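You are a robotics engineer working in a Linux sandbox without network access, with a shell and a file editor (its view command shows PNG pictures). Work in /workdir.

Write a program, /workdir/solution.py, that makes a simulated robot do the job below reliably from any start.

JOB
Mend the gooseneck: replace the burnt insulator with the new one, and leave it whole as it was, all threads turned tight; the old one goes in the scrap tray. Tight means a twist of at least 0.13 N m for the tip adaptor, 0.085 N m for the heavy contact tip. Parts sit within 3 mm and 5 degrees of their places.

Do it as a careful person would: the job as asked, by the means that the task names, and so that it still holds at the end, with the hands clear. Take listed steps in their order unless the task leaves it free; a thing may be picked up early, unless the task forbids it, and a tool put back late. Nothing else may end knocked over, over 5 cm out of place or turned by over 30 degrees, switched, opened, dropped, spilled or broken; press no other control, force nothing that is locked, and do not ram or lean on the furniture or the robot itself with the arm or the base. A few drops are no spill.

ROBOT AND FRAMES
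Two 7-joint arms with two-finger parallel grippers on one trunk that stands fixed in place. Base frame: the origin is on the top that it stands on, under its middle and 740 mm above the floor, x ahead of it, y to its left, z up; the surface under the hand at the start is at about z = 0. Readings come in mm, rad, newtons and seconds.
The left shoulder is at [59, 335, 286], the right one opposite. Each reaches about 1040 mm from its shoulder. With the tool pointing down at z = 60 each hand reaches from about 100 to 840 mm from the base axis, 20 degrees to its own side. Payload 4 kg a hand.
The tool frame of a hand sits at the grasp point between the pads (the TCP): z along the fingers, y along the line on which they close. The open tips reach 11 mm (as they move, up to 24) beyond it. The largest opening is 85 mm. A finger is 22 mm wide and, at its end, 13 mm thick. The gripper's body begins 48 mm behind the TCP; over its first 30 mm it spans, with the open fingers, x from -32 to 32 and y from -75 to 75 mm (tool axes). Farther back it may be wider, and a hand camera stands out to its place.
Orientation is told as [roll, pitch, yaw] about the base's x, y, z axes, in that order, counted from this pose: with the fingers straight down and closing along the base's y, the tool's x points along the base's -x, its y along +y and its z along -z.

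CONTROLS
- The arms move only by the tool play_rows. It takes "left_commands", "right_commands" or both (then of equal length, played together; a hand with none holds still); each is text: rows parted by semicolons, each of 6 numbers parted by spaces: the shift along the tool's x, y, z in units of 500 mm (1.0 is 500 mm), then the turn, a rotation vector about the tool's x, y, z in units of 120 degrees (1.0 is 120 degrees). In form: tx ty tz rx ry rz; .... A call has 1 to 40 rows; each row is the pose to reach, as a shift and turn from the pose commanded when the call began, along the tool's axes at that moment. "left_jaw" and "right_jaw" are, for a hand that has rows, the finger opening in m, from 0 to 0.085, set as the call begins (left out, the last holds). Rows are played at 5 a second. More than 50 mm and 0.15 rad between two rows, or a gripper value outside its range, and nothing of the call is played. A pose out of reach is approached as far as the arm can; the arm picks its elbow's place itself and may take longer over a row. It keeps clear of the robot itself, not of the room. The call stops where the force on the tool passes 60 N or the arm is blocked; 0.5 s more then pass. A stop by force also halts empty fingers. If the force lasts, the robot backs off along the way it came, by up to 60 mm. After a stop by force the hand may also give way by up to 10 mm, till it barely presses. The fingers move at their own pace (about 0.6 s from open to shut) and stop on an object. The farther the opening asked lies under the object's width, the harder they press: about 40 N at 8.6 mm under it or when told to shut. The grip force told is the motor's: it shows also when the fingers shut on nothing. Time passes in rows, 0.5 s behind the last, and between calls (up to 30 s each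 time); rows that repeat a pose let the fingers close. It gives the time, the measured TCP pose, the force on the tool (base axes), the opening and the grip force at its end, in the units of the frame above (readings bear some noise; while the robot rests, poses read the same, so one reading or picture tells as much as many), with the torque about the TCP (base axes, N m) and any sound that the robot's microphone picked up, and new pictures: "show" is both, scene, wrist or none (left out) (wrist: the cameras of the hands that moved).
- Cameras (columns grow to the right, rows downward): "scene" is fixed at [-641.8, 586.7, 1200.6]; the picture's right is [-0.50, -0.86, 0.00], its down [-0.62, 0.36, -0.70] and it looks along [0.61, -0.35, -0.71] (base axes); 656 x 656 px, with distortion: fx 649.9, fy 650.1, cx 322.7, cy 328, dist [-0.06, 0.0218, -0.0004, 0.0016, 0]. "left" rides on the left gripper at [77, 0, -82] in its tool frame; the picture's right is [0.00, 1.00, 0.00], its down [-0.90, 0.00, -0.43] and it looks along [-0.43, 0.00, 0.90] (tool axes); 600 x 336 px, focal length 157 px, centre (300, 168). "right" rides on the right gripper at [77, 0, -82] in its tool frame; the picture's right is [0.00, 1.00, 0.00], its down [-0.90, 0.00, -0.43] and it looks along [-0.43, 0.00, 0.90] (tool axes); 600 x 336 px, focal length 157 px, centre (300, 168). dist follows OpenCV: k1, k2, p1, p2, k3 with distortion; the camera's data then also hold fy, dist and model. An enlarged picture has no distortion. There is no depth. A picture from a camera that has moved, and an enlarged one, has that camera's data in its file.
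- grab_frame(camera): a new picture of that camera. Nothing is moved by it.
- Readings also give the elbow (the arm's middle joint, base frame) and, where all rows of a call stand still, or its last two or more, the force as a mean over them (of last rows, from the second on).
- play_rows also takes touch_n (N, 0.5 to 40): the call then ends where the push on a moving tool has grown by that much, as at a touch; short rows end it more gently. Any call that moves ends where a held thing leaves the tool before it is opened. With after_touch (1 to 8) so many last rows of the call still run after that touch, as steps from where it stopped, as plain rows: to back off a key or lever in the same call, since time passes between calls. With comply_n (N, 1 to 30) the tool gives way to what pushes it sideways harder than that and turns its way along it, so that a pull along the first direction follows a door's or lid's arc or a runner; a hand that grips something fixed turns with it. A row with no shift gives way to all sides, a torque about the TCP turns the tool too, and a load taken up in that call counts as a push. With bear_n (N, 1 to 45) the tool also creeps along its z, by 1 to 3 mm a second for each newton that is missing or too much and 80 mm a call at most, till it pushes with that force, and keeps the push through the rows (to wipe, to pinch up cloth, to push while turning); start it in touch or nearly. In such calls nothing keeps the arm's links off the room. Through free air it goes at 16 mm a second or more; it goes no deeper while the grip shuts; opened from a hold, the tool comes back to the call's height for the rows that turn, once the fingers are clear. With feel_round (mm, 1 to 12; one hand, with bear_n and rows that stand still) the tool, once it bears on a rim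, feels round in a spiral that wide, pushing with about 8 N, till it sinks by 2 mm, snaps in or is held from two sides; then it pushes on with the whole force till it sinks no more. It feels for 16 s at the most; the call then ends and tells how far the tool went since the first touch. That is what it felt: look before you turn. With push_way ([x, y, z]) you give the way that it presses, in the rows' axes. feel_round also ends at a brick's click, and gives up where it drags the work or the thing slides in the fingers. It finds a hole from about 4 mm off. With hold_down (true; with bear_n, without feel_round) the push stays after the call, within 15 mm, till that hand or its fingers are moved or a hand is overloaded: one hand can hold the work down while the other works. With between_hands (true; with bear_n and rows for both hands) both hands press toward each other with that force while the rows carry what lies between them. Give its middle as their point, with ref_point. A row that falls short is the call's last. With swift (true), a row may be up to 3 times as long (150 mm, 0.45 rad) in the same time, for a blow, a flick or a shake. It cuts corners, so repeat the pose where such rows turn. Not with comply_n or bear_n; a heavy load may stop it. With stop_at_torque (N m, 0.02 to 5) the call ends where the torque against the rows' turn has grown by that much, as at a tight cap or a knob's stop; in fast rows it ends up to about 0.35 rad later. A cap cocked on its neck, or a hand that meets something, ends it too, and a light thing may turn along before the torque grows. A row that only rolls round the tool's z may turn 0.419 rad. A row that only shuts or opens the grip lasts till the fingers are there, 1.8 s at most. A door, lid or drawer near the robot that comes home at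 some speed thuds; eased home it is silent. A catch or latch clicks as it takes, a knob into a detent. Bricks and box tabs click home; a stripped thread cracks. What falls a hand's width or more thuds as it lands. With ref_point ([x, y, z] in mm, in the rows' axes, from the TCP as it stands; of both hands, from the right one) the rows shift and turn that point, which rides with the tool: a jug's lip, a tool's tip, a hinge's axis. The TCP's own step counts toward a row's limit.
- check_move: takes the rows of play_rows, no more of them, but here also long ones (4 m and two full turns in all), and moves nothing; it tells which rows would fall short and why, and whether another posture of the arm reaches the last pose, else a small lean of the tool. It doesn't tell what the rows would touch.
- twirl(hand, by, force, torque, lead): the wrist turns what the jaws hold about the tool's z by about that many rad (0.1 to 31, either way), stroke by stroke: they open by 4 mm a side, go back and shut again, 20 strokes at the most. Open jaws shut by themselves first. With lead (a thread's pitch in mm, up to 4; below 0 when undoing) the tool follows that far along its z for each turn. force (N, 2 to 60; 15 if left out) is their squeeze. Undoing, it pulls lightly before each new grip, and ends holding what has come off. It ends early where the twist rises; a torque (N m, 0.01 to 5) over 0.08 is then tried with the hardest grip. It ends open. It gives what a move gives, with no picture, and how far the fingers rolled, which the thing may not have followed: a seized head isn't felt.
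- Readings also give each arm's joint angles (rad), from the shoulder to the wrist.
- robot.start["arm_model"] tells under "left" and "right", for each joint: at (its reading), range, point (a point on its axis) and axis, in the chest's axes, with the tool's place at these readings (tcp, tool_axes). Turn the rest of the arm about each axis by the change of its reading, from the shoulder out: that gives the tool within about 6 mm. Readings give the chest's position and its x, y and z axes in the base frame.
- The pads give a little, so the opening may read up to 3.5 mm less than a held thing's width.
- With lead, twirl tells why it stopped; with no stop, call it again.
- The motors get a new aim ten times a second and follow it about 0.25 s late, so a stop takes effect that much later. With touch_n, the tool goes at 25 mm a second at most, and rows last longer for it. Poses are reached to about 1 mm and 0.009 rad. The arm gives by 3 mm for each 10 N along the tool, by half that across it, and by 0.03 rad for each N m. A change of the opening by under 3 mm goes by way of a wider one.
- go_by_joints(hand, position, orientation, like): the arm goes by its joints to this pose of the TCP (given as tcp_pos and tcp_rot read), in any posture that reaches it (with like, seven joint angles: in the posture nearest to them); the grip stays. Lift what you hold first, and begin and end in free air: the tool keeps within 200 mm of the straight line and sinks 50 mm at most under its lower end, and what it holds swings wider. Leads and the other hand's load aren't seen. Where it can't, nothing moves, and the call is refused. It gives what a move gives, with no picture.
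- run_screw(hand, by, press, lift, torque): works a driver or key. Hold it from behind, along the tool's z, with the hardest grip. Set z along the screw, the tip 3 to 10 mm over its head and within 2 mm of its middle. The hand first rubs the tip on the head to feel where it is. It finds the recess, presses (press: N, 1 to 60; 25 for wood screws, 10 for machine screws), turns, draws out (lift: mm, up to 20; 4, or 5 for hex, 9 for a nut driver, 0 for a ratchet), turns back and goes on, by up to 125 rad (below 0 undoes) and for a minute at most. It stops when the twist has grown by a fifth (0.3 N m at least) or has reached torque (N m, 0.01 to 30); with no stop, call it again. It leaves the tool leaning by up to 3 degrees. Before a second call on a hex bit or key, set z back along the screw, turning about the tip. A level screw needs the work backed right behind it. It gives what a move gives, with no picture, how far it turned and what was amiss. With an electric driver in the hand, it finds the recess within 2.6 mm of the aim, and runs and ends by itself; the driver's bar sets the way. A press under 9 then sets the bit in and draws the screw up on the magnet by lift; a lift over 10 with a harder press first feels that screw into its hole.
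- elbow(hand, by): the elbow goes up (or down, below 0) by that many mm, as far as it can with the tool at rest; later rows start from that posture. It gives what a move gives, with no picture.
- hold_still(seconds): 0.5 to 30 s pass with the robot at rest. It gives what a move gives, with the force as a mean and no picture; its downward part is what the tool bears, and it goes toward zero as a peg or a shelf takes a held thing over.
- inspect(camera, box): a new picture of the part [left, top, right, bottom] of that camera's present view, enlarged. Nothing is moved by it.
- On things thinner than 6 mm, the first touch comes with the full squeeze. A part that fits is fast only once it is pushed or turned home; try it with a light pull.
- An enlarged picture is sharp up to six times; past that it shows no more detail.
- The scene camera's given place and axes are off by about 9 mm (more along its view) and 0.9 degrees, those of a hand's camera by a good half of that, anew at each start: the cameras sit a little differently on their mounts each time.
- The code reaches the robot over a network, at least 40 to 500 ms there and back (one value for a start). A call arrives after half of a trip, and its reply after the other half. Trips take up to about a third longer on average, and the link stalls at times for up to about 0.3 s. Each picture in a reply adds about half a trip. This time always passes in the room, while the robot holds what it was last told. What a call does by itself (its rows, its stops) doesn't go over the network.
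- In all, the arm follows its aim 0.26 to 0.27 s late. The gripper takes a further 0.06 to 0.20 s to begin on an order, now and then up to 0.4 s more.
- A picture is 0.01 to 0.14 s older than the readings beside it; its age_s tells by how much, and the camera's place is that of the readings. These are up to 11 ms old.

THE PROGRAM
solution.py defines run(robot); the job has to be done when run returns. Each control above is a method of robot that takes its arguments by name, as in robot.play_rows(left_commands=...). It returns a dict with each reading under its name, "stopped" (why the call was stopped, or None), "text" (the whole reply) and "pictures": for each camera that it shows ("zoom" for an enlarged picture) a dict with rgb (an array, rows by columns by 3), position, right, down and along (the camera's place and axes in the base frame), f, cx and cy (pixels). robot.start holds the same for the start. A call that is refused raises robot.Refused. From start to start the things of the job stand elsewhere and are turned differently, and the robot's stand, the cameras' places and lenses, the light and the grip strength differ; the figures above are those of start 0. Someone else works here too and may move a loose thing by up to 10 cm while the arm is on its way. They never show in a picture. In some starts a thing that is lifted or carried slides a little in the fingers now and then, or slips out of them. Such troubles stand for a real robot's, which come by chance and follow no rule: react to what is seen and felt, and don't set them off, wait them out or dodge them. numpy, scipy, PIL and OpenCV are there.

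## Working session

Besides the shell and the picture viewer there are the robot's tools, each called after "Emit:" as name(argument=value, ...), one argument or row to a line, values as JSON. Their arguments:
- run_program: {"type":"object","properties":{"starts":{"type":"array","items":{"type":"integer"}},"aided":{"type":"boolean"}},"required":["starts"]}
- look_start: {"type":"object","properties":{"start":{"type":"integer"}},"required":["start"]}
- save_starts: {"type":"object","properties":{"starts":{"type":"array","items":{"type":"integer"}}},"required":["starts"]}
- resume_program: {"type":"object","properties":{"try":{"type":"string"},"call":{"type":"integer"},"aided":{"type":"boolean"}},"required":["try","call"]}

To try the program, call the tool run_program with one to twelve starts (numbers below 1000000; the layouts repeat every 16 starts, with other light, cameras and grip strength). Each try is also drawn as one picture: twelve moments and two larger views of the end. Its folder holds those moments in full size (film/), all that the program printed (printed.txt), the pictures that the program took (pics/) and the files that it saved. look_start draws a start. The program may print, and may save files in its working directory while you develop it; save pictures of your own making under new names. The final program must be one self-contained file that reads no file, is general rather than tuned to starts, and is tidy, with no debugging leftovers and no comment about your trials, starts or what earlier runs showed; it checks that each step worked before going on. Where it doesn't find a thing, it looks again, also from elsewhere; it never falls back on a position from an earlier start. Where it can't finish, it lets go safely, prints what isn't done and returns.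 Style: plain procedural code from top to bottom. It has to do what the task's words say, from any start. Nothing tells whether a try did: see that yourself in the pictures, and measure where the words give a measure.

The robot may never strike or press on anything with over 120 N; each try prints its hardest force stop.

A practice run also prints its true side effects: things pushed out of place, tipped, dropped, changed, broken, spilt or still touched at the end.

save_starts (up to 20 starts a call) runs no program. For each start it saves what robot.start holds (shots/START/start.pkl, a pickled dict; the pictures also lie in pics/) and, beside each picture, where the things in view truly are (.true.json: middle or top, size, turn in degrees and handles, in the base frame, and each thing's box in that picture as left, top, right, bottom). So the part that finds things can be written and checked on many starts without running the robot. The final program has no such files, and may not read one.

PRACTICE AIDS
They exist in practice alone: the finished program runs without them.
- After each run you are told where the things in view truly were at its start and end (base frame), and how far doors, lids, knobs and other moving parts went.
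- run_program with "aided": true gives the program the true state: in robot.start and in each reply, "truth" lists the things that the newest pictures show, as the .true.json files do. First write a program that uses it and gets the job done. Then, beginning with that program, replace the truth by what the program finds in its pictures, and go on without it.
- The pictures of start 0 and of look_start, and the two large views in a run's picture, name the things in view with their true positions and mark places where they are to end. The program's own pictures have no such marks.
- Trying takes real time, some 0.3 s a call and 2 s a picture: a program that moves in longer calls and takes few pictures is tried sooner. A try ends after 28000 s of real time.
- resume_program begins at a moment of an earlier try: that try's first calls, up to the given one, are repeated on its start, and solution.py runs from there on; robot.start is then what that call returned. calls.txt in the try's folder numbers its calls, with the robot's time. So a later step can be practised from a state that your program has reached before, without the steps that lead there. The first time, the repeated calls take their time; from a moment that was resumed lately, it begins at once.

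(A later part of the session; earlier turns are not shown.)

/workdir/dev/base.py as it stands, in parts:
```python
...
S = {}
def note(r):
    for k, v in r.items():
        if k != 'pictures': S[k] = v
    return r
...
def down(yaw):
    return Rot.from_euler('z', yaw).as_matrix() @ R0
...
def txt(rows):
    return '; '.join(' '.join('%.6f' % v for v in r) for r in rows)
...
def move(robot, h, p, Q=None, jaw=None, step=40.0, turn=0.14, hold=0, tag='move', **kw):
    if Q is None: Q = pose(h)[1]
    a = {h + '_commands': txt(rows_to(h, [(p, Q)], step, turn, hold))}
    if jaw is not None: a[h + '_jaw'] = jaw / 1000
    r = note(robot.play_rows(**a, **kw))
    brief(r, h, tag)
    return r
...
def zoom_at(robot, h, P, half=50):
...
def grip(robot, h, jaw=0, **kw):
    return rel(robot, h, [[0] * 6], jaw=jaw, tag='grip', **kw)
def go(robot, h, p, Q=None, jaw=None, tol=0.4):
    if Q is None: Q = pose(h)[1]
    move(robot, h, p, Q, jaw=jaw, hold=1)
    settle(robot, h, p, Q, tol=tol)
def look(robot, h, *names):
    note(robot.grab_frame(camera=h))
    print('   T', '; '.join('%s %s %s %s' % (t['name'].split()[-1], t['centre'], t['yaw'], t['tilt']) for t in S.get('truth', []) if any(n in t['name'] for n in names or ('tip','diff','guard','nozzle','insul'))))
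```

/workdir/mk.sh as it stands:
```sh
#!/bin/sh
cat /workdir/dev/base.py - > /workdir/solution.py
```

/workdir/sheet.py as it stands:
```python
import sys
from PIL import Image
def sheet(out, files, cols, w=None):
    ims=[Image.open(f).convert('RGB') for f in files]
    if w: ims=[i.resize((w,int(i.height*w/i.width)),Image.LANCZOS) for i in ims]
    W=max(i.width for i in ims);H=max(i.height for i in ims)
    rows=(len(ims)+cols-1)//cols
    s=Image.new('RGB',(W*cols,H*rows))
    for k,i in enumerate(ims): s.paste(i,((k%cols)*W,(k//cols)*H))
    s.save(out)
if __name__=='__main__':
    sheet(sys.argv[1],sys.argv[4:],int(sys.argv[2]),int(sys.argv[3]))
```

```bash
cd /workdir; cut -c1-170 runs/009_start14/printed.txt | head -24
```

```text
move t 61.0 [202.3, -283.2, 225.5] [-0.002, 0.0, -0.26] F [0.5, 0.5, 0.1] M [0.0, -0.01, -0.04] w 32.7 g 0.1 stop: None
move t 62.2 [202.6, -283.2, 172.3] [0.0, 0.0, -0.26] F [-0.1, 0.6, -1.0] M [-0.01, 0.0, 0.0] w 32.7 g 0.0 stop: None
      > left hand out of reach, approached as far as the arm can: row 2 (row 2: the arm would meet the other arm; short by 6.0 mm and 0.0 rad)
  settle t 63.1 [202.1, -283.4, 172.8] [-0.002, 0.0, -0.262] F [-0.2, -0.6, -0.1] M [0.0, 0.02, -0.03] w 32.7 g 0.1 stop: None
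      > left hand out of reach, approached as far as the arm can: row 1 (row 1: the arm would meet the other arm; short by 6.0 mm and 0.0 rad)
  settle t 64.1 [202.7, -284.0, 171.9] [0.0, 0.0, -0.262] F [0.6, -0.4, 0.0] M [-0.01, -0.01, 0.04] w 32.7 g 0.0 stop: None
      > left hand out of reach, approached as far as the arm can: row 1 (row 1: the arm would meet the other arm; short by 6.0 mm and 0.0 rad)
  settle t 65.1 [202.7, -284.0, 172.1] [-0.002, 0.0, -0.262] F [-0.5, 0.1, 0.7] M [0.0, 0.0, -0.04] w 32.7 g 0.0 stop: None
      > left hand out of reach, approached as far as the arm can: row 1 (row 1: the arm would meet the other arm; short by 5.0 mm and 0.0 rad)
  settle t 66.0 [202.7, -284.0, 172.1] [-0.002, 0.0, -0.262] F [0.1, 0.5, -0.3] M [-0.02, -0.02, 0.01] w 32.7 g 0.0 stop: None
      > left hand out of reach, approached as far as the arm can: row 1 (row 1: the arm would meet the other arm; short by 5.0 mm and 0.0 rad)
zero [0.01, -0.01, 0.02, 0.03]
grip t 78.4 [202.3, -284.8, 172.2] [-0.005, -0.002, -0.262] F [1.0, -1.9, 0.4] M [-0.07, 0.0, -0.03] w 19.4 g 47.8 stop: None
gripped [-0.05, -0.03]
0 -0.299 [-0.16, -0.05, 0.04] [1.4, -1.2, -0.6] 19.4 172.2
1 -0.34 [-0.01, -0.04, 0.06] [-0.3, 0.4, 0.3] 19.4 172.2
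2 -0.381 [-0.02, -0.03, 0.07] [-1.1, -2.6, -1.9] 19.4 172.2
3 -0.416 [0.01, -0.06, 0.05] [-0.4, -0.1, -3.1] 19.4 172.2
   T diffuser [203.0, -285.0, 162.0] -54.0 0; adaptor [203.0, -285.0, 150.0] -54.0 0; tip [203.0, -285.0, 182.0] -54.0 0
4 -0.456 [0.02, -0.04, 0.06] [-0.6, -0.1, -3.2] 19.4 172.3
5 -0.499 [0.04, 0.0, 0.08] [-1.6, -2.5, 0.0] 19.4 172.3
6 -0.537 [0.02, -0.02, 0.04] [-1.5, -3.3, -1.8] 19.4 172.4
7 -0.574 [-0.02, 0.09, 0.09] [0.7, -1.6, -0.1] 19.4 172.1
   T diffuser [203.0, -285.0, 162.0] -56.0 0; adaptor [203.0, -285.0, 150.0] -56.0 0; tip [203.0, -285.0, 182.0] -56.0 0
```

```bash
cd /workdir; cat >> dev/base.py <<'E'
def mz(robot,h,t=2):
    r=note(robot.hold_still(seconds=t))
    return r[h+'_moment'][2]
def q(robot,h,rows,**kw):
    a = {h + '_commands': txt([np.r_[np.array(r[:3]) / 500, np.array(r[3:]) / np.radians(120)] for r in rows])}
    r=note(robot.play_rows(**a,**kw))
    if 'heard' in r['text'] or r['stopped'] or 'short' in r['text']: print([l for l in r['text'].split('\n') if 'heard' in l or 'short' in l], r['stopped'])
    return r
def st(h,tag=''):
    print(tag,'yaw',S[h+'_tcp_rot'][2],'M',S[h+'_moment'],'F',S[h+'_force'],'w',S[h+'_grip_width'],S[h+'_tcp_pos'])
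E
./mk.sh <<'E'
def run(robot):
    note(robot.start)
    h='left'
    X,Y=203,-285
    move(robot,h,[260,-230,270],down(-0.78))
    move(robot,h,[260,-230,270],down(1.3))
    Q=down(-0.785+0.524+3*1.0472)
    move(robot,h,[260,-230,270],Q)
    move(robot,h,[X,Y,235],Q,jaw=32,step=15,hold=1)
    go(robot,h,[X,Y,166.5],Q,tol=0.8)
    zoom_at(robot,h,[X,Y,150])
    print('zero',[mz(robot,h) for i in range(2)])
    grip(robot,h,0)
    zoom_at(robot,h,[X,Y,150])
    zoom_at(robot,'scene',[X,Y,150],50)
    print('gripped',[mz(robot,h) for i in range(2)])
    for i in range(16):
        r=q(robot,h,[[0,0,0,0,0,0.05]])
        st(h,i)
        if i%2==1: look(robot,h,'tip','diff')
E
```

```text
(no output)
```

Emit:
resume_program(
  try="006_start14",
  call=45,
  aided=true,
)

```text
start 14: the program ran to its end; ended at 108 s after 42 calls; force stops 0; side effects: tr adaptor is still touched; tr diffuser is still touched; picture: runs/010_start14/film.png
truly, at the start (base frame, mm): insulator middle [313.0, -461.0, 8.0], turned -149.0 degrees; heavy contact tip middle [203.0, -285.0, 182.0], turned -45.0 degrees; push-on nozzle middle [203.0, -285.0, 165.0], turned -45.0 degrees; scrap top [433.0, -331.0, 4.0], turned -64.0 degrees; leaflet middle [361.0, 58.0, 133.0], turned -33.0 degrees; grooved drive roll middle [493.0, -221.0, 10.0], turned -51.0 degrees; inlet guide middle [337.0, -547.0, 20.0], turned -47.0 degrees
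truly, at the end (base frame, mm): insulator middle [313.0, -461.0, 8.0], turned -149.0 degrees; gas diffuser middle [203.0, -285.0, 162.0], turned -71.0 degrees; spatter guard middle [221.0, -150.0, 7.0], turned -45.0 degrees; tip adaptor middle [203.0, -285.0, 150.0], turned -59.0 degrees; heavy contact tip middle [203.0, -285.0, 182.0], turned -69.0 degrees; push-on nozzle middle [282.0, -200.0, 40.0], turned -45.0 degrees; burnt insulator middle [203.0, -285.0, 133.0], turned -45.0 degrees; scrap top [433.0, -331.0, 4.0], turned -64.0 degrees; scrap tray middle [433.0, -331.0, 13.0], turned -64.0 degrees; inlet guide middle [337.0, -547.0, 20.0], turned -47.0 degrees; grooved drive roll middle [493.0, -221.0, 10.0], turned -51.0 degrees; leaflet middle [361.0, 58.0, 133.0], turned -33.0 degrees
.4 g 0.0 stop: None
zero [0.01, -0.02]
grip t 82.4 [203.2, -285.0, 165.6] [0.0, 0.002, 2.88] F [-0.5, -0.9, 0.1] M [0.01, -0.04, 0.0] w 19.5 g 47.4 stop: None
gripped [0.02, 0.0]
0 yaw 2.834 M [-0.02, 0.01, 0.11] F [-0.1, -0.6, 0.1] w 19.5 [203.2, -285.0, 165.6]
1 yaw 2.784 M [-0.04, 0.04, 0.1] F [-0.2, -0.4, -0.1] w 19.5 [203.1, -285.0, 165.6]
   T diffuser [203.0, -285.0, 162.0] -51.0 0; adaptor [203.0, -285.0, 150.0] -50.0 0; tip [203.0, -285.0, 182.0] -50.0 0
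2 yaw 2.737 M [-0.09, -0.11, 0.2] F [0.8, -2.1, 0.3] w 19.5 [203.2, -285.0, 165.6]
3 yaw 2.684 M [-0.01, -0.01, 0.21] F [-1.5, -2.6, -0.4] w 19.5 [203.1, -285.0, 165.6]
   T diffuser [203.0, -285.0, 162.0] -56.0 0; adaptor [203.0, -285.0, 150.0] -55.0 0; tip [203.0, -285.0, 182.0] -55.0 0
4 yaw 2.641 M [-0.1, -0.12, 0.17] F [0.1, -4.1, -0.5] w 19.5 [203.0, -285.0, 165.6]
5 yaw 2.586 M [0.0, -0.01, 0.14] F [-0.7, -4.8, -0.2] w 19.5 [202.9, -284.9, 165.6]
   T diffuser [203.0, -285.0, 162.0] -56.0 0; adaptor [203.0, -285.0, 150.0] -56.0 0; tip [203.0, -285.0, 182.0] -56.0 0
6 yaw 2.536 M [-0.15, 0.09, 0.11] F [-1.2, -4.0, -0.2] w 19.3 [203.0, -284.9, 165.8]
7 yaw 2.487 M [0.01, 0.03, 0.14] F [-1.4, -1.9, 0.1] w 19.3 [203.0, -284.8, 165.8]
   T diffuser [203.0, -285.0, 162.0] -56.0 0; adaptor [203.0, -285.0, 150.0] -56.0 0; tip [203.0, -285.0, 182.0] -56.0 0
8 yaw 2.435 M [0.02, 0.01, 0.09] F [-0.7, -3.3, 0.0] w 18.8 [203.1, -284.9, 165.8]
9 yaw 2.386 M [-0.01, -0.01, 0.08] F [-0.6, -3.2, 0.1] w 18.8 [203.2, -285.0, 165.8]
   T diffuser [203.0, -285.0, 162.0] -57.0 0; adaptor [203.0, -285.0, 150.0] -56.0 0; tip [203.0, -285.0, 182.0] -56.0 0
10 yaw 2.335 M [-0.07, -0.05, 0.08] F [-1.8, -2.5, -1.0] w 18.4 [203.3, -285.1, 165.8]
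11 yaw 2.285 M [0.01, -0.02, 0.15] F [-1.8, -2.8, 0.7] w 18.4 [203.3, -285.1, 165.8]
   T diffuser [203.0, -285.0, 162.0] -60.0 0; adaptor [203.0, -285.0, 150.0] -57.0 0; tip [203.0, -285.0, 182.0] -59.0 0
12 yaw 2.238 M [-0.01, 0.03, 0.17] F [-1.8, -3.1, -0.1] w 18.4 [203.3, -285.1, 165.8]
13 yaw 2.189 M [-0.07, 0.14, 0.15] F [-0.5, -4.9, 0.7] w 18.4 [203.3, -285.1, 165.8]
   T diffuser [203.0, -285.0, 162.0] -65.0 0; adaptor [203.0, -285.0, 150.0] -57.0 0; tip [203.0, -285.0, 182.0] -64.0 0
14 yaw 2.136 M [0.07, 0.01, 0.23] F [-0.1, -5.3, 0.4] w 18.4 [203.3, -285.1, 165.8]
15 yaw 2.091 M [-0.06, 0.19, 0.21] F [-0.6, -3.7, 0.3] w 18.4 [203.3, -285.1, 165.8]
   T diffuser [203.0, -285.0, 162.0] -71.0 0; adaptor [203.0, -285.0, 150.0] -59.0 0; tip [203.0, -285.0, 182.0] -69.0 0
```

```bash
cd /workdir; cut -c1-170 runs/010_start14/printed.txt | head -12;  python3 sheet.py pics/a.png 3 0 $(ls runs/010_start14/pics/*zoom.png|tail -3)
```

```text
move t 60.6 [259.3, -227.8, 270.4] [-0.005, -0.004, -0.78] F [0.7, 0.7, 0.3] M [-0.02, 0.01, -0.04] w 36.4 g 0.1 stop: None
move t 64.4 [260.1, -231.5, 269.9] [0.0, -0.005, 1.304] F [-0.9, -0.2, 0.0] M [0.0, -0.01, -0.01] w 36.4 g 0.0 stop: None
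move t 67.6 [260.3, -230.0, 270.1] [0.0, 0.0, 2.88] F [-0.6, 0.6, 0.2] M [0.0, 0.02, 0.02] w 36.4 g 0.1 stop: None
move t 69.8 [204.3, -284.3, 235.2] [-0.002, 0.002, 2.878] F [-0.6, -0.1, 0.1] M [0.03, -0.01, 0.0] w 32.4 g 0.2 stop: None
move t 71.2 [203.2, -286.9, 167.2] [-0.002, 0.0, 2.878] F [-0.4, 0.1, 0.1] M [0.02, -0.01, -0.02] w 32.4 g 0.1 stop: None
  settle t 72.2 [201.7, -284.7, 166.5] [0.0, 0.002, 2.878] F [-0.3, 0.3, 0.3] M [-0.04, 0.01, 0.02] w 32.4 g 0.1 stop: None
  settle t 73.1 [202.7, -284.3, 166.7] [0.0, 0.002, 2.889] F [-0.8, -0.2, 0.1] M [0.03, -0.01, 0.0] w 32.4 g 0.1 stop: None
  settle t 74.1 [203.0, -285.1, 166.5] [0.007, -0.005, 2.878] F [0.2, -0.3, -0.1] M [0.01, 0.0, 0.0] w 32.4 g 0.0 stop: None
  settle t 75.1 [203.3, -284.8, 165.6] [0.0, 0.002, 2.88] F [0.1, 0.4, 0.1] M [-0.02, 0.0, -0.01] w 32.4 g 0.0 stop: None
zero [0.01, -0.02]
grip t 82.4 [203.2, -285.0, 165.6] [0.0, 0.002, 2.88] F [-0.5, -0.9, 0.1] M [0.01, -0.04, 0.0] w 19.5 g 47.4 stop: None
gripped [0.02, 0.0]
```

View /workdir/pics/a.png

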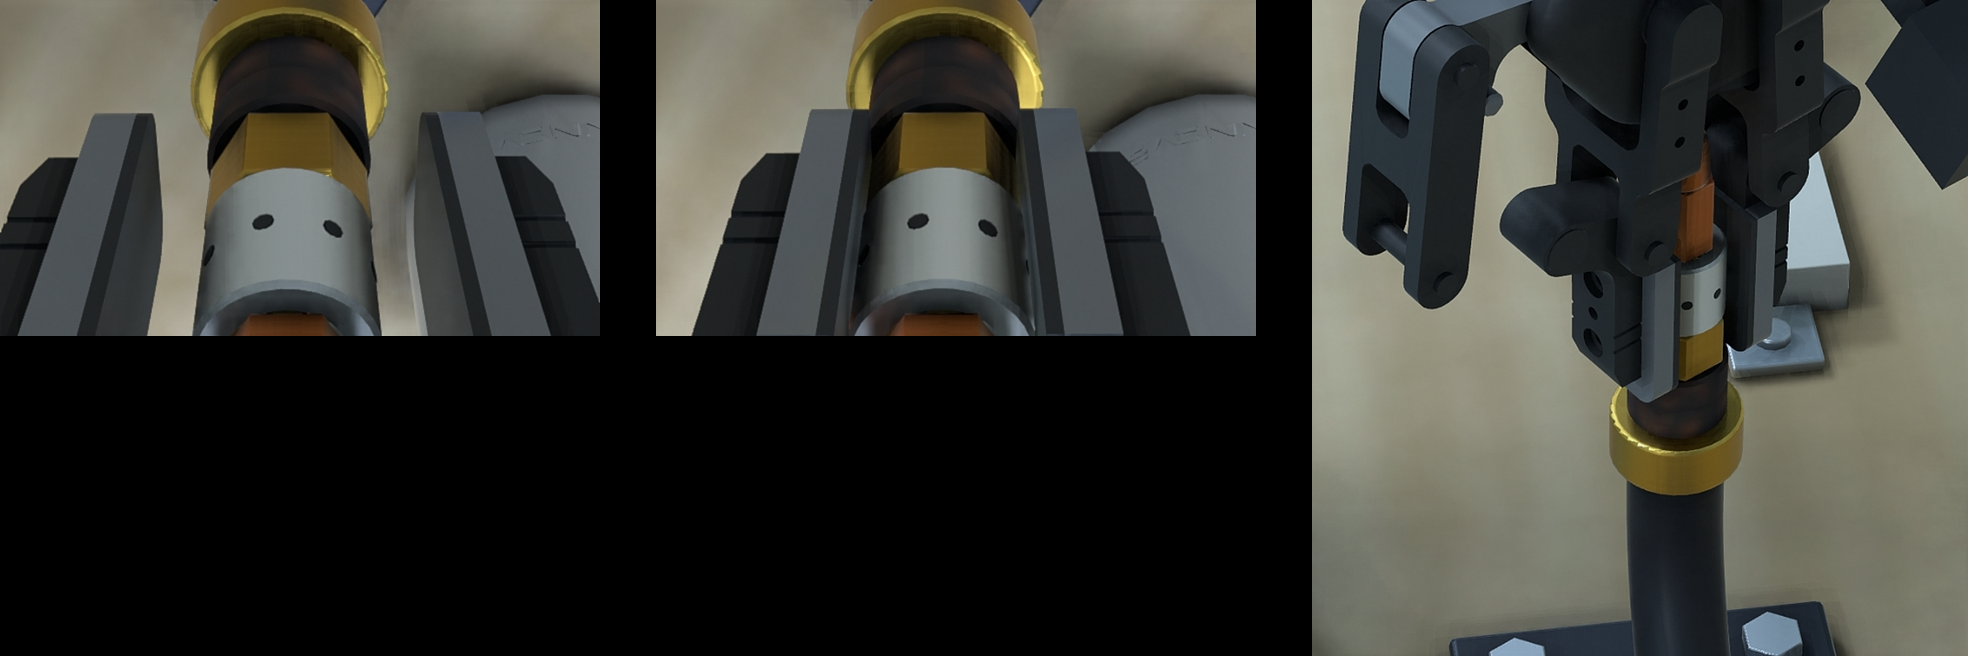

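```bash
cd /workdir; tail -42 runs/010_start14/calls.txt | head -10 | tr '\n' ';'; ./mk.sh <<'E'
def run(robot):
    note(robot.start)
    h='left'
    X,Y=203,-285
    Q=down(-0.785+4*1.0472)
    go(robot,h,[X,Y,197],Q,tol=0.8,jaw=24)
    grip(robot,h,0)
    print('gripped',[mz(robot,h) for i in range(2)])
    for i in range(24):
        r=q(robot,h,[[0,0,0,0,0,0.04]])
        m=S[h+'_moment'][2]
        print(i,S[h+'_tcp_rot'][2],m,mz(robot,h,1),S[h+'_grip_width'],end='')
        look(robot,h,'tip')
E
```

```text
46 60.6 s play_rows;47 64.4 s play_rows;48 67.6 s play_rows;49 69.8 s play_rows;50 71.2 s play_rows;51 72.2 s play_rows;52 73.1 s play_rows;53 74.1 s play_rows;54 75.1 s play_rows;55 75.3 s inspect;
```

Emit:
resume_program(
  try="010_start14",
  call=49,
  aided=true,
)

```text
start 14: the program ran to its end; ended at 157 s after 80 calls; force stops 0; side effects: tr tip is still touched; picture: runs/011_start14/film.png
truly, at the start (base frame, mm): insulator middle [313.0, -461.0, 8.0], turned -149.0 degrees; heavy contact tip middle [203.0, -285.0, 182.0], turned -45.0 degrees; push-on nozzle middle [203.0, -285.0, 165.0], turned -45.0 degrees; scrap top [433.0, -331.0, 4.0], turned -64.0 degrees; leaflet middle [361.0, 58.0, 133.0], turned -33.0 degrees; grooved drive roll middle [493.0, -221.0, 10.0], turned -51.0 degrees; inlet guide middle [337.0, -547.0, 20.0], turned -47.0 degrees
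truly, at the end (base frame, mm): insulator middle [313.0, -461.0, 8.0], turned -149.0 degrees; gas diffuser middle [203.0, -285.0, 162.0], turned -56.0 degrees; spatter guard middle [221.0, -150.0, 7.0], turned -45.0 degrees; tip adaptor middle [203.0, -285.0, 150.0], turned -56.0 degrees; heavy contact tip middle [203.0, -285.0, 182.0], turned -92.0 degrees; push-on nozzle middle [282.0, -200.0, 40.0], turned -45.0 degrees; burnt insulator middle [203.0, -285.0, 133.0], turned -45.0 degrees; scrap top [433.0, -331.0, 4.0], turned -64.0 degrees; scrap tray middle [433.0, -331.0, 13.0], turned -64.0 degrees; inlet guide middle [337.0, -547.0, 20.0], turned -47.0 degrees; grooved drive roll middle [493.0, -221.0, 10.0], turned -51.0 degrees; leaflet middle [361.0, 58.0, 133.0], turned -33.0 degrees
 11.9 g 48.0 stop: None
gripped [-0.01, 0.0]
0 -2.918 0.1 0.03 11.9   T adaptor [203.0, -285.0, 150.0] -45.0 0; tip [203.0, -285.0, 182.0] -47.0 0
1 -2.96 0.08 0.0 11.9   T adaptor [203.0, -285.0, 150.0] -46.0 0; tip [203.0, -285.0, 182.0] -49.0 0
2 -3.0 0.11 0.03 11.9   T adaptor [203.0, -285.0, 150.0] -46.0 0; tip [203.0, -285.0, 182.0] -52.0 0
3 -3.042 0.1 0.04 11.9   T adaptor [203.0, -285.0, 150.0] -47.0 0; tip [203.0, -285.0, 182.0] -54.0 0
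4 -3.077 0.18 0.07 11.9   T adaptor [203.0, -285.0, 150.0] -47.0 0; tip [203.0, -285.0, 182.0] -56.0 0
5 -3.122 0.1 0.03 11.9   T adaptor [203.0, -285.0, 150.0] -48.0 0; tip [203.0, -285.0, 182.0] -58.0 0
6 3.123 0.18 0.04 11.9   T adaptor [203.0, -285.0, 150.0] -48.0 0; tip [203.0, -285.0, 182.0] -60.0 0
7 3.086 0.15 0.07 11.9   T adaptor [203.0, -285.0, 150.0] -49.0 0; tip [203.0, -285.0, 182.0] -62.0 0
8 3.046 0.15 0.05 11.9   T adaptor [203.0, -285.0, 150.0] -49.0 0; tip [203.0, -285.0, 182.0] -64.0 0
9 3.005 0.17 0.08 11.9   T adaptor [203.0, -285.0, 150.0] -50.0 0; tip [203.0, -285.0, 182.0] -67.0 0
10 2.965 0.16 0.13 11.9   T adaptor [203.0, -285.0, 150.0] -50.0 0; tip [203.0, -285.0, 182.0] -69.0 0
11 2.925 0.22 0.12 11.9   T adaptor [203.0, -285.0, 150.0] -51.0 0; tip [203.0, -285.0, 182.0] -71.0 0
12 2.885 0.23 0.1 11.9   T adaptor [203.0, -285.0, 150.0] -52.0 0; tip [203.0, -285.0, 182.0] -73.0 0
13 2.847 0.24 0.09 12.2   T adaptor [203.0, -285.0, 150.0] -52.0 0; tip [203.0, -285.0, 182.0] -74.0 0
14 2.81 0.26 0.11 12.2   T adaptor [203.0, -285.0, 150.0] -53.0 0; tip [203.0, -285.0, 182.0] -77.0 0
15 2.77 0.26 0.1 12.2   T adaptor [203.0, -285.0, 150.0] -53.0 0; tip [203.0, -285.0, 182.0] -79.0 0
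16 2.726 0.31 0.13 12.2   T adaptor [203.0, -285.0, 150.0] -53.0 0; tip [203.0, -285.0, 182.0] -81.0 0
17 2.691 0.3 0.18 12.2   T adaptor [203.0, -285.0, 150.0] -54.0 0; tip [203.0, -285.0, 182.0] -83.0 0
18 2.648 0.35 0.14 12.2   T adaptor [203.0, -285.0, 150.0] -54.0 0; tip [203.0, -285.0, 182.0] -85.0 0
19 2.608 0.33 0.19 12.2   T adaptor [203.0, -285.0, 150.0] -55.0 0; tip [203.0, -285.0, 182.0] -87.0 0
20 2.567 0.35 0.18 12.2   T adaptor [203.0, -285.0, 150.0] -55.0 0; tip [203.0, -285.0, 182.0] -89.0 0
21 2.529 0.34 0.22 12.2   T adaptor [203.0, -285.0, 150.0] -55.0 0; tip [203.0, -285.0, 182.0] -90.0 0
22 2.489 0.32 0.18 12.8   T adaptor [203.0, -285.0, 150.0] -56.0 0; tip [203.0, -285.0, 182.0] -91.0 0
23 2.45 0.37 0.15 12.8   T adaptor [203.0, -285.0, 150.0] -56.0 0; tip [203.0, -285.0, 182.0] -92.0 0
```

```bash
cd /workdir; ./mk.sh <<'E'
def run(robot):
    note(robot.start)
    h='left'
    for i in range(12):
        r=q(robot,h,[[0,0,0,0,0,0.05]])
        m=S[h+'_moment'][2]
        print(i,S[h+'_tcp_rot'][2],m,S[h+'_grip_width'],end='')
        look(robot,h,'tip')
    grip(robot,h,24)
    move(robot,h,[203,-285,197],down(-1.62+3*1.0472))
    grip(robot,h,0)
    look(robot,h,'tip')
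    for i in range(12):
        r=q(robot,h,[[0,0,0,0,0,-0.06]])
        m=S[h+'_moment'][2]
        print(i,S[h+'_tcp_rot'][2],m,S[h+'_grip_width'],end='')
        look(robot,h,'tip')
E
tail -1 runs/011_start14/calls.txt
```

```text
129 157.0 s grab_frame
```

Emit:
resume_program(
  try="011_start14",
  call=128,
  aided=true,
)

```text
start 14: the program ran to its end; ended at 192 s after 52 calls; force stops 0; side effects: tr tip is still touched; picture: runs/012_start14/film.png
truly, at the start (base frame, mm): insulator middle [313.0, -461.0, 8.0], turned -149.0 degrees; heavy contact tip middle [203.0, -285.0, 182.0], turned -45.0 degrees; push-on nozzle middle [203.0, -285.0, 165.0], turned -45.0 degrees; scrap top [433.0, -331.0, 4.0], turned -64.0 degrees; leaflet middle [361.0, 58.0, 133.0], turned -33.0 degrees; grooved drive roll middle [493.0, -221.0, 10.0], turned -51.0 degrees; inlet guide middle [337.0, -547.0, 20.0], turned -47.0 degrees
truly, at the end (base frame, mm): insulator middle [313.0, -461.0, 8.0], turned -149.0 degrees; gas diffuser middle [203.0, -285.0, 162.0], turned -17.0 degrees; spatter guard middle [221.0, -150.0, 7.0], turned -45.0 degrees; tip adaptor middle [203.0, -285.0, 150.0], turned -17.0 degrees; heavy contact tip middle [203.0, -285.0, 182.0], turned -53.0 degrees; push-on nozzle middle [282.0, -200.0, 40.0], turned -45.0 degrees; burnt insulator middle [203.0, -285.0, 133.0], turned -45.0 degrees; scrap top [433.0, -331.0, 4.0], turned -64.0 degrees; scrap tray middle [433.0, -331.0, 13.0], turned -64.0 degrees; inlet guide middle [337.0, -547.0, 20.0], turned -47.0 degrees; grooved drive roll middle [493.0, -221.0, 10.0], turned -51.0 degrees; leaflet middle [361.0, 58.0, 133.0], turned -33.0 degrees
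 2.246 0.25 13.9   T adaptor [203.0, -285.0, 150.0] -56.0 0; tip [203.0, -285.0, 182.0] -93.0 0
4 2.194 0.25 13.9   T adaptor [203.0, -285.0, 150.0] -56.0 0; tip [203.0, -285.0, 182.0] -94.0 0
5 2.148 0.17 13.9   T adaptor [203.0, -285.0, 150.0] -56.0 0; tip [203.0, -285.0, 182.0] -94.0 0
6 2.1 0.22 13.9   T adaptor [203.0, -285.0, 150.0] -56.0 0; tip [203.0, -285.0, 182.0] -94.0 0
7 2.042 0.17 13.9   T adaptor [203.0, -285.0, 150.0] -56.0 0; tip [203.0, -285.0, 182.0] -94.0 0
8 1.991 0.13 13.9   T adaptor [203.0, -285.0, 150.0] -56.0 0; tip [203.0, -285.0, 182.0] -94.0 0
9 1.939 0.09 13.9   T adaptor [203.0, -285.0, 150.0] -56.0 0; tip [203.0, -285.0, 182.0] -94.0 0
10 1.892 0.07 13.9   T adaptor [203.0, -285.0, 150.0] -56.0 0; tip [203.0, -285.0, 182.0] -94.0 0
11 1.84 0.04 13.9   T adaptor [203.0, -285.0, 150.0] -56.0 0; tip [203.0, -285.0, 182.0] -94.0 0
grip t 172.7 [203.1, -284.5, 197.1] [0.004, -0.004, 1.838] F [-0.3, 0.0, 0.1] M [0.01, 0.05, -0.01] w 23.9 g 0.0 stop: None
move t 174.2 [203.3, -285.1, 197.6] [-0.009, 0.001, 1.522] F [-0.2, -0.2, -0.7] M [0.0, 0.0, -0.01] w 23.9 g 0.1 stop: None
grip t 175.4 [202.9, -285.2, 197.4] [-0.007, 0.001, 1.522] F [-2.2, -0.1, 0.3] M [0.0, 0.02, -0.03] w 11.9 g 47.6 stop: None
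   T adaptor [203.0, -285.0, 150.0] -56.0 0; tip [203.0, -285.0, 182.0] -94.0 0
0 1.573 -0.32 12.4   T adaptor [203.0, -285.0, 150.0] -55.0 0; tip [203.0, -285.0, 182.0] -93.0 0
1 1.635 -0.26 12.4   T adaptor [203.0, -285.0, 150.0] -53.0 0; tip [203.0, -285.0, 182.0] -90.0 0
2 1.696 -0.18 12.4   T adaptor [203.0, -285.0, 150.0] -50.0 0; tip [203.0, -285.0, 182.0] -87.0 0
3 1.759 -0.11 12.4   T adaptor [203.0, -285.0, 150.0] -46.0 0; tip [203.0, -285.0, 182.0] -83.0 0
4 1.826 -0.01 12.4   T adaptor [203.0, -285.0, 150.0] -41.0 0; tip [203.0, -285.0, 182.0] -78.0 0
5 1.883 -0.04 12.0   T adaptor [203.0, -285.0, 150.0] -37.0 0; tip [203.0, -285.0, 182.0] -74.0 0
6 1.946 -0.02 12.0   T adaptor [203.0, -285.0, 150.0] -34.0 0; tip [203.0, -285.0, 182.0] -70.0 0
7 2.0 -0.04 12.0   T adaptor [203.0, -285.0, 150.0] -30.0 0; tip [203.0, -285.0, 182.0] -67.0 0
8 2.061 -0.03 12.0   T adaptor [203.0, -285.0, 150.0] -27.0 0; tip [203.0, -285.0, 182.0] -63.0 0
9 2.119 -0.04 12.0   T adaptor [203.0, -285.0, 150.0] -24.0 0; tip [203.0, -285.0, 182.0] -60.0 0
10 2.182 -0.03 12.0   T adaptor [203.0, -285.0, 150.0] -20.0 0; tip [203.0, -285.0, 182.0] -56.0 0
11 2.239 -0.01 12.0   T adaptor [203.0, -285.0, 150.0] -17.0 0; tip [203.0, -285.0, 182.0] -53.0 0
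```

```bash
cd /workdir; tail -1 runs/012_start14/calls.txt; cat >> dev/base.py <<'E'
def roll(robot,h,ang,jaw=None,pre=0,**kw):
    n=int(np.ceil(abs(ang)/0.4))
    rows=[[0]*6]*pre+[[0,0,0,0,0,ang*(i+1)/n] for i in range(n)]
    if jaw is not None: kw[h+'_jaw']=jaw/1000
    return q(robot,h,rows,**kw)
E
./mk.sh <<'E'
def run(robot):
    note(robot.start)
    h='left'
    X,Y=203,-285
    roll(robot,h,-1.0); st(h)
    for i in range(12):
        roll(robot,h,2.0944,jaw=24,pre=1); st(h,'back')
        q(robot,h,[[0,0,-0.33,0,0,0]])
        roll(robot,h,-2.0944,jaw=0,pre=1); st(h,'fwd')
        look(robot,h,'tip')
        if i>=6:
            z0=S[h+'_tcp_pos'][2]
            q(robot,h,[[0,0,-1.5,0,0,0],[0,0,-3,0,0,0],[0,0,-3,0,0,0]]); st(h,'pull')
            if S[h+'_force'][2]>-3: break
            q(robot,h,[[0,0,3,0,0,0]])
    move(robot,h,[X,Y,240],step=5)
    look(robot,h)
    zoom_at(robot,h,[X,Y,160])
    zoom_at(robot,'scene',[X,Y,165],50)
    move(robot,h,[X+30,Y-15,215])
    move(robot,h,[X+30,Y-15,215],down(-0.78+6.283-1))
    look(robot,h)
E
```

```text
180 192.0 s grab_frame
```

Emit:
resume_program(
  try="012_start14",
  call=180,
  aided=true,
)

```text
start 14: the program ran to its end; ended at 272 s after 50 calls; force stops 0; side effects: tr tip is still touched; picture: runs/013_start14/film.png
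truly, at the start (base frame, mm): insulator middle [313.0, -461.0, 8.0], turned -149.0 degrees; heavy contact tip middle [203.0, -285.0, 182.0], turned -45.0 degrees; push-on nozzle middle [203.0, -285.0, 165.0], turned -45.0 degrees; scrap top [433.0, -331.0, 4.0], turned -64.0 degrees; leaflet middle [361.0, 58.0, 133.0], turned -33.0 degrees; grooved drive roll middle [493.0, -221.0, 10.0], turned -51.0 degrees; inlet guide middle [337.0, -547.0, 20.0], turned -47.0 degrees
truly, at the end (base frame, mm): insulator middle [313.0, -461.0, 8.0], turned -149.0 degrees; gas diffuser middle [231.0, -301.0, 181.0], turned 115.0 degrees; spatter guard middle [221.0, -150.0, 7.0], turned -45.0 degrees; tip adaptor middle [231.0, -301.0, 169.0], turned 115.0 degrees; heavy contact tip middle [231.0, -301.0, 201.0], turned 78.0 degrees; push-on nozzle middle [282.0, -200.0, 40.0], turned -45.0 degrees; burnt insulator middle [203.0, -285.0, 133.0], turned -45.0 degrees; scrap top [433.0, -331.0, 4.0], turned -64.0 degrees; scrap tray middle [433.0, -331.0, 13.0], turned -64.0 degrees; inlet guide middle [337.0, -547.0, 20.0], turned -47.0 degrees; grooved drive roll middle [493.0, -221.0, 10.0], turned -51.0 degrees; leaflet middle [361.0, 58.0, 133.0], turned -33.0 degrees
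 152.0] 163.0 0; tip [203.0, -285.0, 184.0] 126.0 0
back yaw 1.141 M [0.01, -0.04, 0.01] F [-0.2, -0.4, 0.1] w 23.7 [202.6, -285.8, 197.9]
fwd yaw -3.04 M [-0.07, 0.14, -0.03] F [-1.5, -0.4, 2.1] w 12.1 [202.6, -285.1, 199.3]
   T adaptor [203.0, -285.0, 152.0] -78.0 0; tip [203.0, -285.0, 185.0] -114.0 0
back yaw 1.143 M [0.02, -0.02, 0.01] F [-0.5, -0.5, 0.8] w 23.4 [202.6, -285.6, 198.2]
fwd yaw -3.035 M [0.11, 0.17, -0.01] F [-1.3, 3.2, 2.6] w 11.8 [203.3, -285.0, 200.1]
   T adaptor [203.0, -285.0, 153.0] 43.0 0; tip [203.0, -285.0, 185.0] 6.0 0
back yaw 1.147 M [0.04, 0.03, -0.04] F [0.2, 0.0, 0.0] w 23.4 [204.5, -285.8, 199.0]
fwd yaw -3.035 M [-0.06, 0.19, -0.04] F [-1.2, 2.7, 0.1] w 12.0 [202.7, -285.2, 199.1]
   T adaptor [203.0, -285.0, 153.0] 163.0 0; tip [203.0, -285.0, 185.0] 126.0 0
pull yaw -3.034 M [-0.13, 0.07, 0.0] F [-1.6, 1.9, -4.4] w 12.0 [202.7, -285.3, 199.2]
back yaw 1.15 M [0.0, 0.01, -0.04] F [0.2, 0.4, -0.3] w 23.3 [203.3, -285.3, 199.0]
fwd yaw -3.028 M [0.05, 0.19, 0.03] F [-0.4, 3.5, -0.2] w 12.1 [203.1, -284.9, 199.2]
   T adaptor [203.0, -285.0, 154.0] -77.0 0; tip [203.0, -285.0, 186.0] -114.0 0
pull yaw -3.028 M [-0.05, -0.01, 0.03] F [-0.2, 2.3, -3.8] w 12.1 [203.2, -284.9, 199.2]
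back yaw 1.147 M [0.04, -0.04, 0.01] F [-0.8, -0.6, 0.9] w 23.4 [203.2, -285.0, 199.6]
fwd yaw -3.039 M [-0.01, 0.03, 0.0] F [-1.2, 0.3, 1.6] w 11.9 [203.1, -285.3, 199.3]
   T adaptor [203.0, -285.0, 154.0] 43.0 0; tip [203.0, -285.0, 186.0] 6.0 0
pull yaw -3.04 M [-0.04, -0.01, -0.04] F [0.4, 0.1, 0.2] w 11.9 [202.7, -285.0, 202.0]
move t 266.1 [203.3, -285.2, 240.4] [0.002, 0.005, -3.04] F [0.2, 0.2, 0.4] M [-0.03, 0.02, -0.01] w 11.9 g 47.7 stop: None
   T insulator [313.0, -461.0, 8.0] -149.0 0; diffuser [203.0, -285.0, 206.0] 43.0 0; guard [221.0, -150.0, 7.0] -45.0 0; adaptor [203.0, -285.0, 194.0] 43.0 0; tip [203.0, -285.0, 227.0] 6.0 0; nozzle [282.0, -200.0, 40.0] -45.0 0; insulator [203.0, -285.0, 133.0] -45.0 0
move t 268.8 [234.6, -299.1, 214.7] [0.0, 0.004, -3.04] F [-0.6, -0.7, -0.3] M [-0.01, 0.01, 0.01] w 11.9 g 47.5 stop: None
move t 271.4 [231.1, -300.4, 215.4] [0.004, -0.003, -1.782] F [-0.6, -0.5, -0.4] M [-0.02, 0.01, -0.01] w 11.9 g 47.5 stop: None
   T insulator [313.0, -461.0, 8.0] -149.0 0; diffuser [231.0, -301.0, 181.0] 115.0 0; guard [221.0, -150.0, 7.0] -45.0 0; adaptor [231.0, -301.0, 169.0] 115.0 0; tip [231.0, -301.0, 201.0] 78.0 0; nozzle [282.0, -200.0, 40.0] -45.0 0; insulator [203.0, -285.0, 133.0] -45.0 0
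```

```bash
cd /workdir; cut -c1-170 runs/013_start14/printed.txt | head -14;  python3 sheet.py pics/a.png 2 0 $(ls runs/013_start14/pics/*zoom.png|tail -2)
```

```text
 yaw -3.039 M [-0.03, 0.08, -0.02] F [-0.3, -0.1, -1.0] w 12.0 [203.3, -285.0, 197.4]
back yaw 1.147 M [-0.01, 0.08, -0.01] F [0.4, -0.1, -0.1] w 23.5 [204.0, -284.9, 197.8]
fwd yaw -3.035 M [0.06, -0.14, -0.03] F [-1.5, 2.7, 0.1] w 12.0 [202.6, -284.9, 197.1]
   T adaptor [203.0, -285.0, 151.0] 162.0 0; tip [203.0, -285.0, 183.0] 126.0 0
back yaw 1.147 M [0.02, -0.01, -0.01] F [-0.4, -0.2, -0.7] w 23.7 [203.3, -286.1, 197.1]
fwd yaw -3.033 M [0.01, -0.05, -0.01] F [2.7, 2.4, -0.5] w 11.9 [203.5, -285.0, 197.5]
   T adaptor [203.0, -285.0, 151.0] -78.0 0; tip [203.0, -285.0, 183.0] -114.0 0
back yaw 1.15 M [0.03, 0.0, 0.01] F [-0.2, 0.5, -0.2] w 23.7 [203.0, -285.5, 197.7]
fwd yaw -3.04 M [-0.05, 0.12, 0.0] F [0.9, 1.4, 0.3] w 12.0 [203.3, -285.0, 198.2]
   T adaptor [203.0, -285.0, 151.0] 42.0 0; tip [203.0, -285.0, 184.0] 6.0 0
back yaw 1.143 M [0.02, 0.01, -0.02] F [-0.5, -0.4, -0.1] w 23.6 [203.7, -284.8, 198.2]
fwd yaw -3.033 M [0.07, 0.21, 0.0] F [-1.6, 4.1, 0.0] w 12.1 [202.2, -285.2, 198.5]
   T adaptor [203.0, -285.0, 152.0] 163.0 0; tip [203.0, -285.0, 184.0] 126.0 0
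back yaw 1.141 M [0.01, -0.04, 0.01] F [-0.2, -0.4, 0.1] w 23.7 [202.6, -285.8, 197.9]
```

View /workdir/pics/a.png

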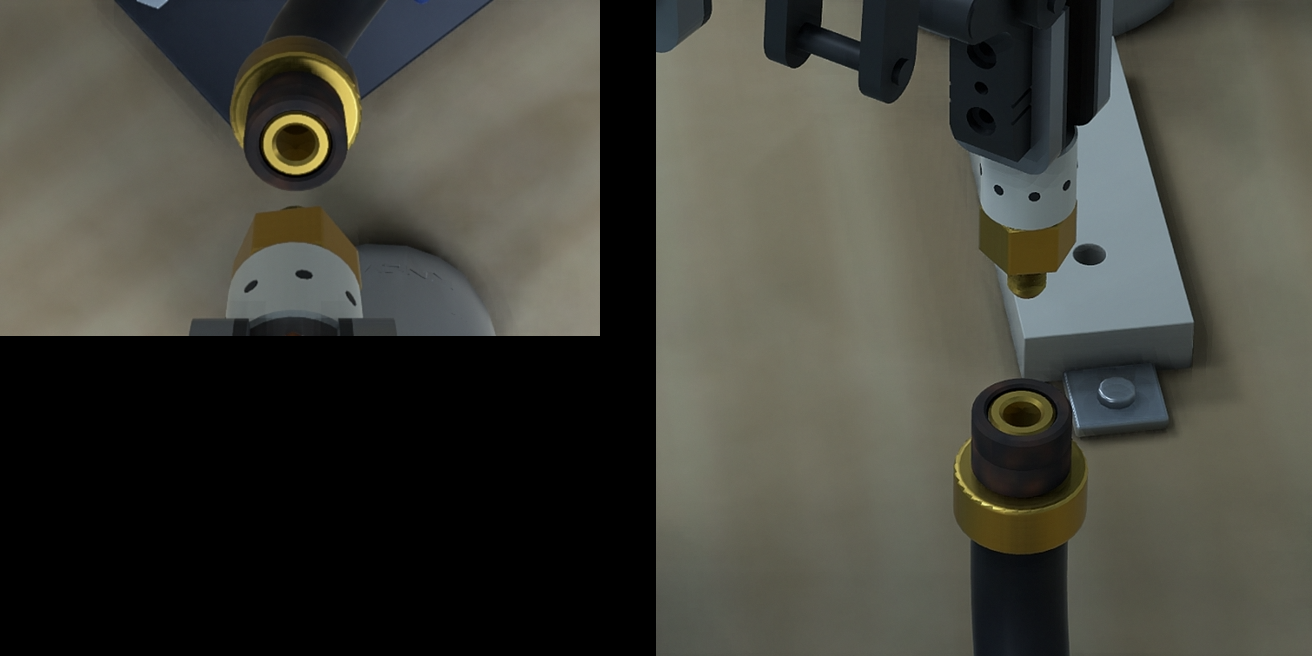

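```bash
cd /workdir; cat > dev/base2.py <<'E'
import numpy as np, cv2, pickle, time
from types import SimpleNamespace
from scipy.spatial.transform import Rotation as Rot
np.set_printoptions(precision=2, suppress=True, linewidth=200)
R0 = np.diag([-1.0, 1.0, -1.0])
W = SimpleNamespace(robot=None, read={}, aim={}, pics=[])
BASE = {'left': np.array([60., 330.]), 'right': np.array([60., -330.])}
def call(name, **args):
    reply = getattr(W.robot, name)(**args)
    W.read.update({k: v for k, v in reply.items() if k != 'pictures'})
    return reply
def pose(h):
    return np.array(W.read[h + '_tcp_pos'], float), Rot.from_euler('xyz', W.read[h + '_tcp_rot']).as_matrix() @ R0
def down(yaw):
    return Rot.from_euler('z', yaw).as_matrix() @ R0
def az(h, p):
    return np.arctan2(p[1] - BASE[h][1], p[0] - BASE[h][0])
def rho_of(h):
    p, Q = W.aim[h]
    return (np.arctan2(-Q[1, 0], -Q[0, 0]) - az(h, p)) % (2 * np.pi)
def txt(h, poses):
    p0, Q0 = W.aim[h]
    return '; '.join(' '.join('%.6f' % v for v in np.r_[Q0.T @ (p - p0) / 500, Rot.from_matrix(Q0.T @ Q).as_rotvec() / np.radians(120)]) for p, Q in poses)
def line(h, a, b, step=45., turn=0.14):
    a = np.array(a, float); b = np.array(b, float)
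    ya, yb = a[3] + az(h, a), b[3] + az(h, b)
    d = np.linalg.norm(a[:3] - b[:3])
    n = max(1, int(np.ceil(max(d / step, abs(ya - yb) / (turn if d > 0.01 else 0.4)))))
    return [(a[:3] + (b[:3] - a[:3]) * i / n, down(ya + (yb - ya) * i / n)) for i in range(1, n + 1)]
def play(h, poses, jaw=None, tag='', **kw):
    if jaw is not None: kw[h + '_jaw'] = jaw / 1000
    r = call('play_rows', **{h + '_commands': txt(h, poses)}, **kw)
    p, Q = pose(h)
    bad = r['stopped'] or 'out of reach' in r['text']
    e = p - poses[-1][0]; w = Rot.from_matrix(Q @ poses[-1][1].T).as_rotvec() * 1000
    print(tag, r['time_s'], p, 'err', e, w, 'F', r[h + '_force'], 'w', r[h + '_grip_width'], [l[:150] for l in r['text'].split('\n') if not l.startswith(('time', 'left_', 'right_', 'chest')) and 'allow' not in l])
    W.aim[h] = (p, poses[-1][1] if np.linalg.norm(w) < 15 else Q) if bad else poses[-1]
    return r
def go(h, p, rho=None, hold=0, step=45., **kw):
    a = np.r_[W.aim[h][0], rho_of(h)]
    if rho is None: rho = (a[3] + az(h, a) - az(h, p))
    rows = line(h, a, np.r_[p, rho], step)
    rows += rows[-1:] * hold
    for i in range(0, len(rows), 40): r = play(h, rows[i:i + 40], **kw)
    return r
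def begin(robot):
    W.robot = robot
    W.read.update({k: v for k, v in robot.start.items() if k != 'pictures'})
    for h in BASE:
        p, Q = pose(h)
        W.aim[h] = (p, down(np.arctan2(-Q[1, 0], -Q[0, 0])))
def snap(h, tag, box=None):
    if box is None: p = call('grab_frame', camera=h)['pictures'][h]
    else: p = call('inspect', camera=h, box=[int(b) for b in box])['pictures']['zoom']
    p = dict(p); p.update(tag=tag, hand=h, truth=W.read.get('truth'), read={k: v for k, v in W.read.items() if k not in ('truth', 'text', 'arm_model')})
    W.pics.append(p)
    return p
def pix(h, P):
    p, Q = pose(h)
    d = Q.T @ (np.array(P, float) - p) - [77, 0, -82]
    z = d @ [-0.43, 0, 0.9028]
    return 300 + 157.1 * d[1] / z, 168 + 157.1 * (d @ [-0.9028, 0, -0.43]) / z
def zoom(h, tag, P, half=50):
    u, v = pix(h, P); hv = half * 0.56
    u = np.clip(u, half, 600 - half); v = np.clip(v, hv, 336 - hv)
    return snap(h, tag, [round(u - half), round(v - hv), round(u - half) + 2 * half, round(v - hv) + 2 * hv])
def truth(name):
    for t in W.read.get('truth', []):
        if t['name'] == name: return t
def T(*names):
    print('   T', '; '.join('%s %s %s %s' % (t['name'], t['centre'], t['yaw'], t['tilt']) for t in W.read.get('truth', []) if any(n in t['name'] for n in names or ('tip', 'diff', 'guard', 'nozzle', 'insul'))))
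def dump():
    pickle.dump(W.pics, open('pics.pkl', 'wb'))
E
cat > mk2.sh <<'E'
#!/bin/sh
cat /workdir/dev/base2.py - > /workdir/solution.py
E
chmod +x mk2.sh; ./mk2.sh <<'E'
def run(robot):
    begin(robot)
    N=np.array(truth('push-on nozzle')['centre'][:2]+[202.5])
    A='left' if N[1]<0 else 'right'; B='right' if A=='left' else 'left'
    s=1 if A=='left' else -1
    go(A,[320,20*s,380],np.pi,hold=1)
    snap(A,'s1')
    go(A,[320,-30*s,380],hold=1)
    snap(A,'s2')
    d=N[:2]-BASE[B]; a=np.arctan2(d[1],d[0])
    b=az(B,W.aim[B][0]); 
    want=a-s*1.45
    if (b-want)*s>0:
        r=np.linalg.norm(W.aim[B][0][:2]-BASE[B])
        for x in np.linspace(b,want,3)[1:]:
            go(B,np.r_[BASE[B]+330*np.array([np.cos(x),np.sin(x)]),430],rho_of(B) )
    go(A,[N[0],N[1],300],np.pi+s*1.6)
    # which yaws are free at depth
    for z in (300,245,197,151):
        out=''
        for rho in np.radians(np.arange(20,350,20)):
            a0=np.r_[W.aim[A][0],rho_of(A)]
            mid=np.r_[N[:2]+0.25*(BASE[A]-N[:2])+[80,0],300]
            rows=line(A,a0,np.r_[mid,a0[3]],200,1)+line(A,np.r_[mid,a0[3]],np.r_[mid,rho],200,1)+line(A,np.r_[mid,rho],np.r_[N[:2],z,rho],400,1)
            if z in (197,151) or rho in np.radians([60,140,220,300]):
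                t=call('check_move',**{A+'_commands':txt(A,rows)})['text']
                out+='x' if 'short' in t else '.'
            else: out+=' '
        print('free',z,out)
    for k,(z,dr) in enumerate([(290,1.6),(290,2.5),(250,0.7),(240,1.7)]):
        go(A,[N[0],N[1],z],np.pi+s*dr,hold=1)
        if k<3: snap(A,'n%d'%k)
        zoom(A,'z%d'%k,N)
    dump()
E
```

```text
(no output)
```

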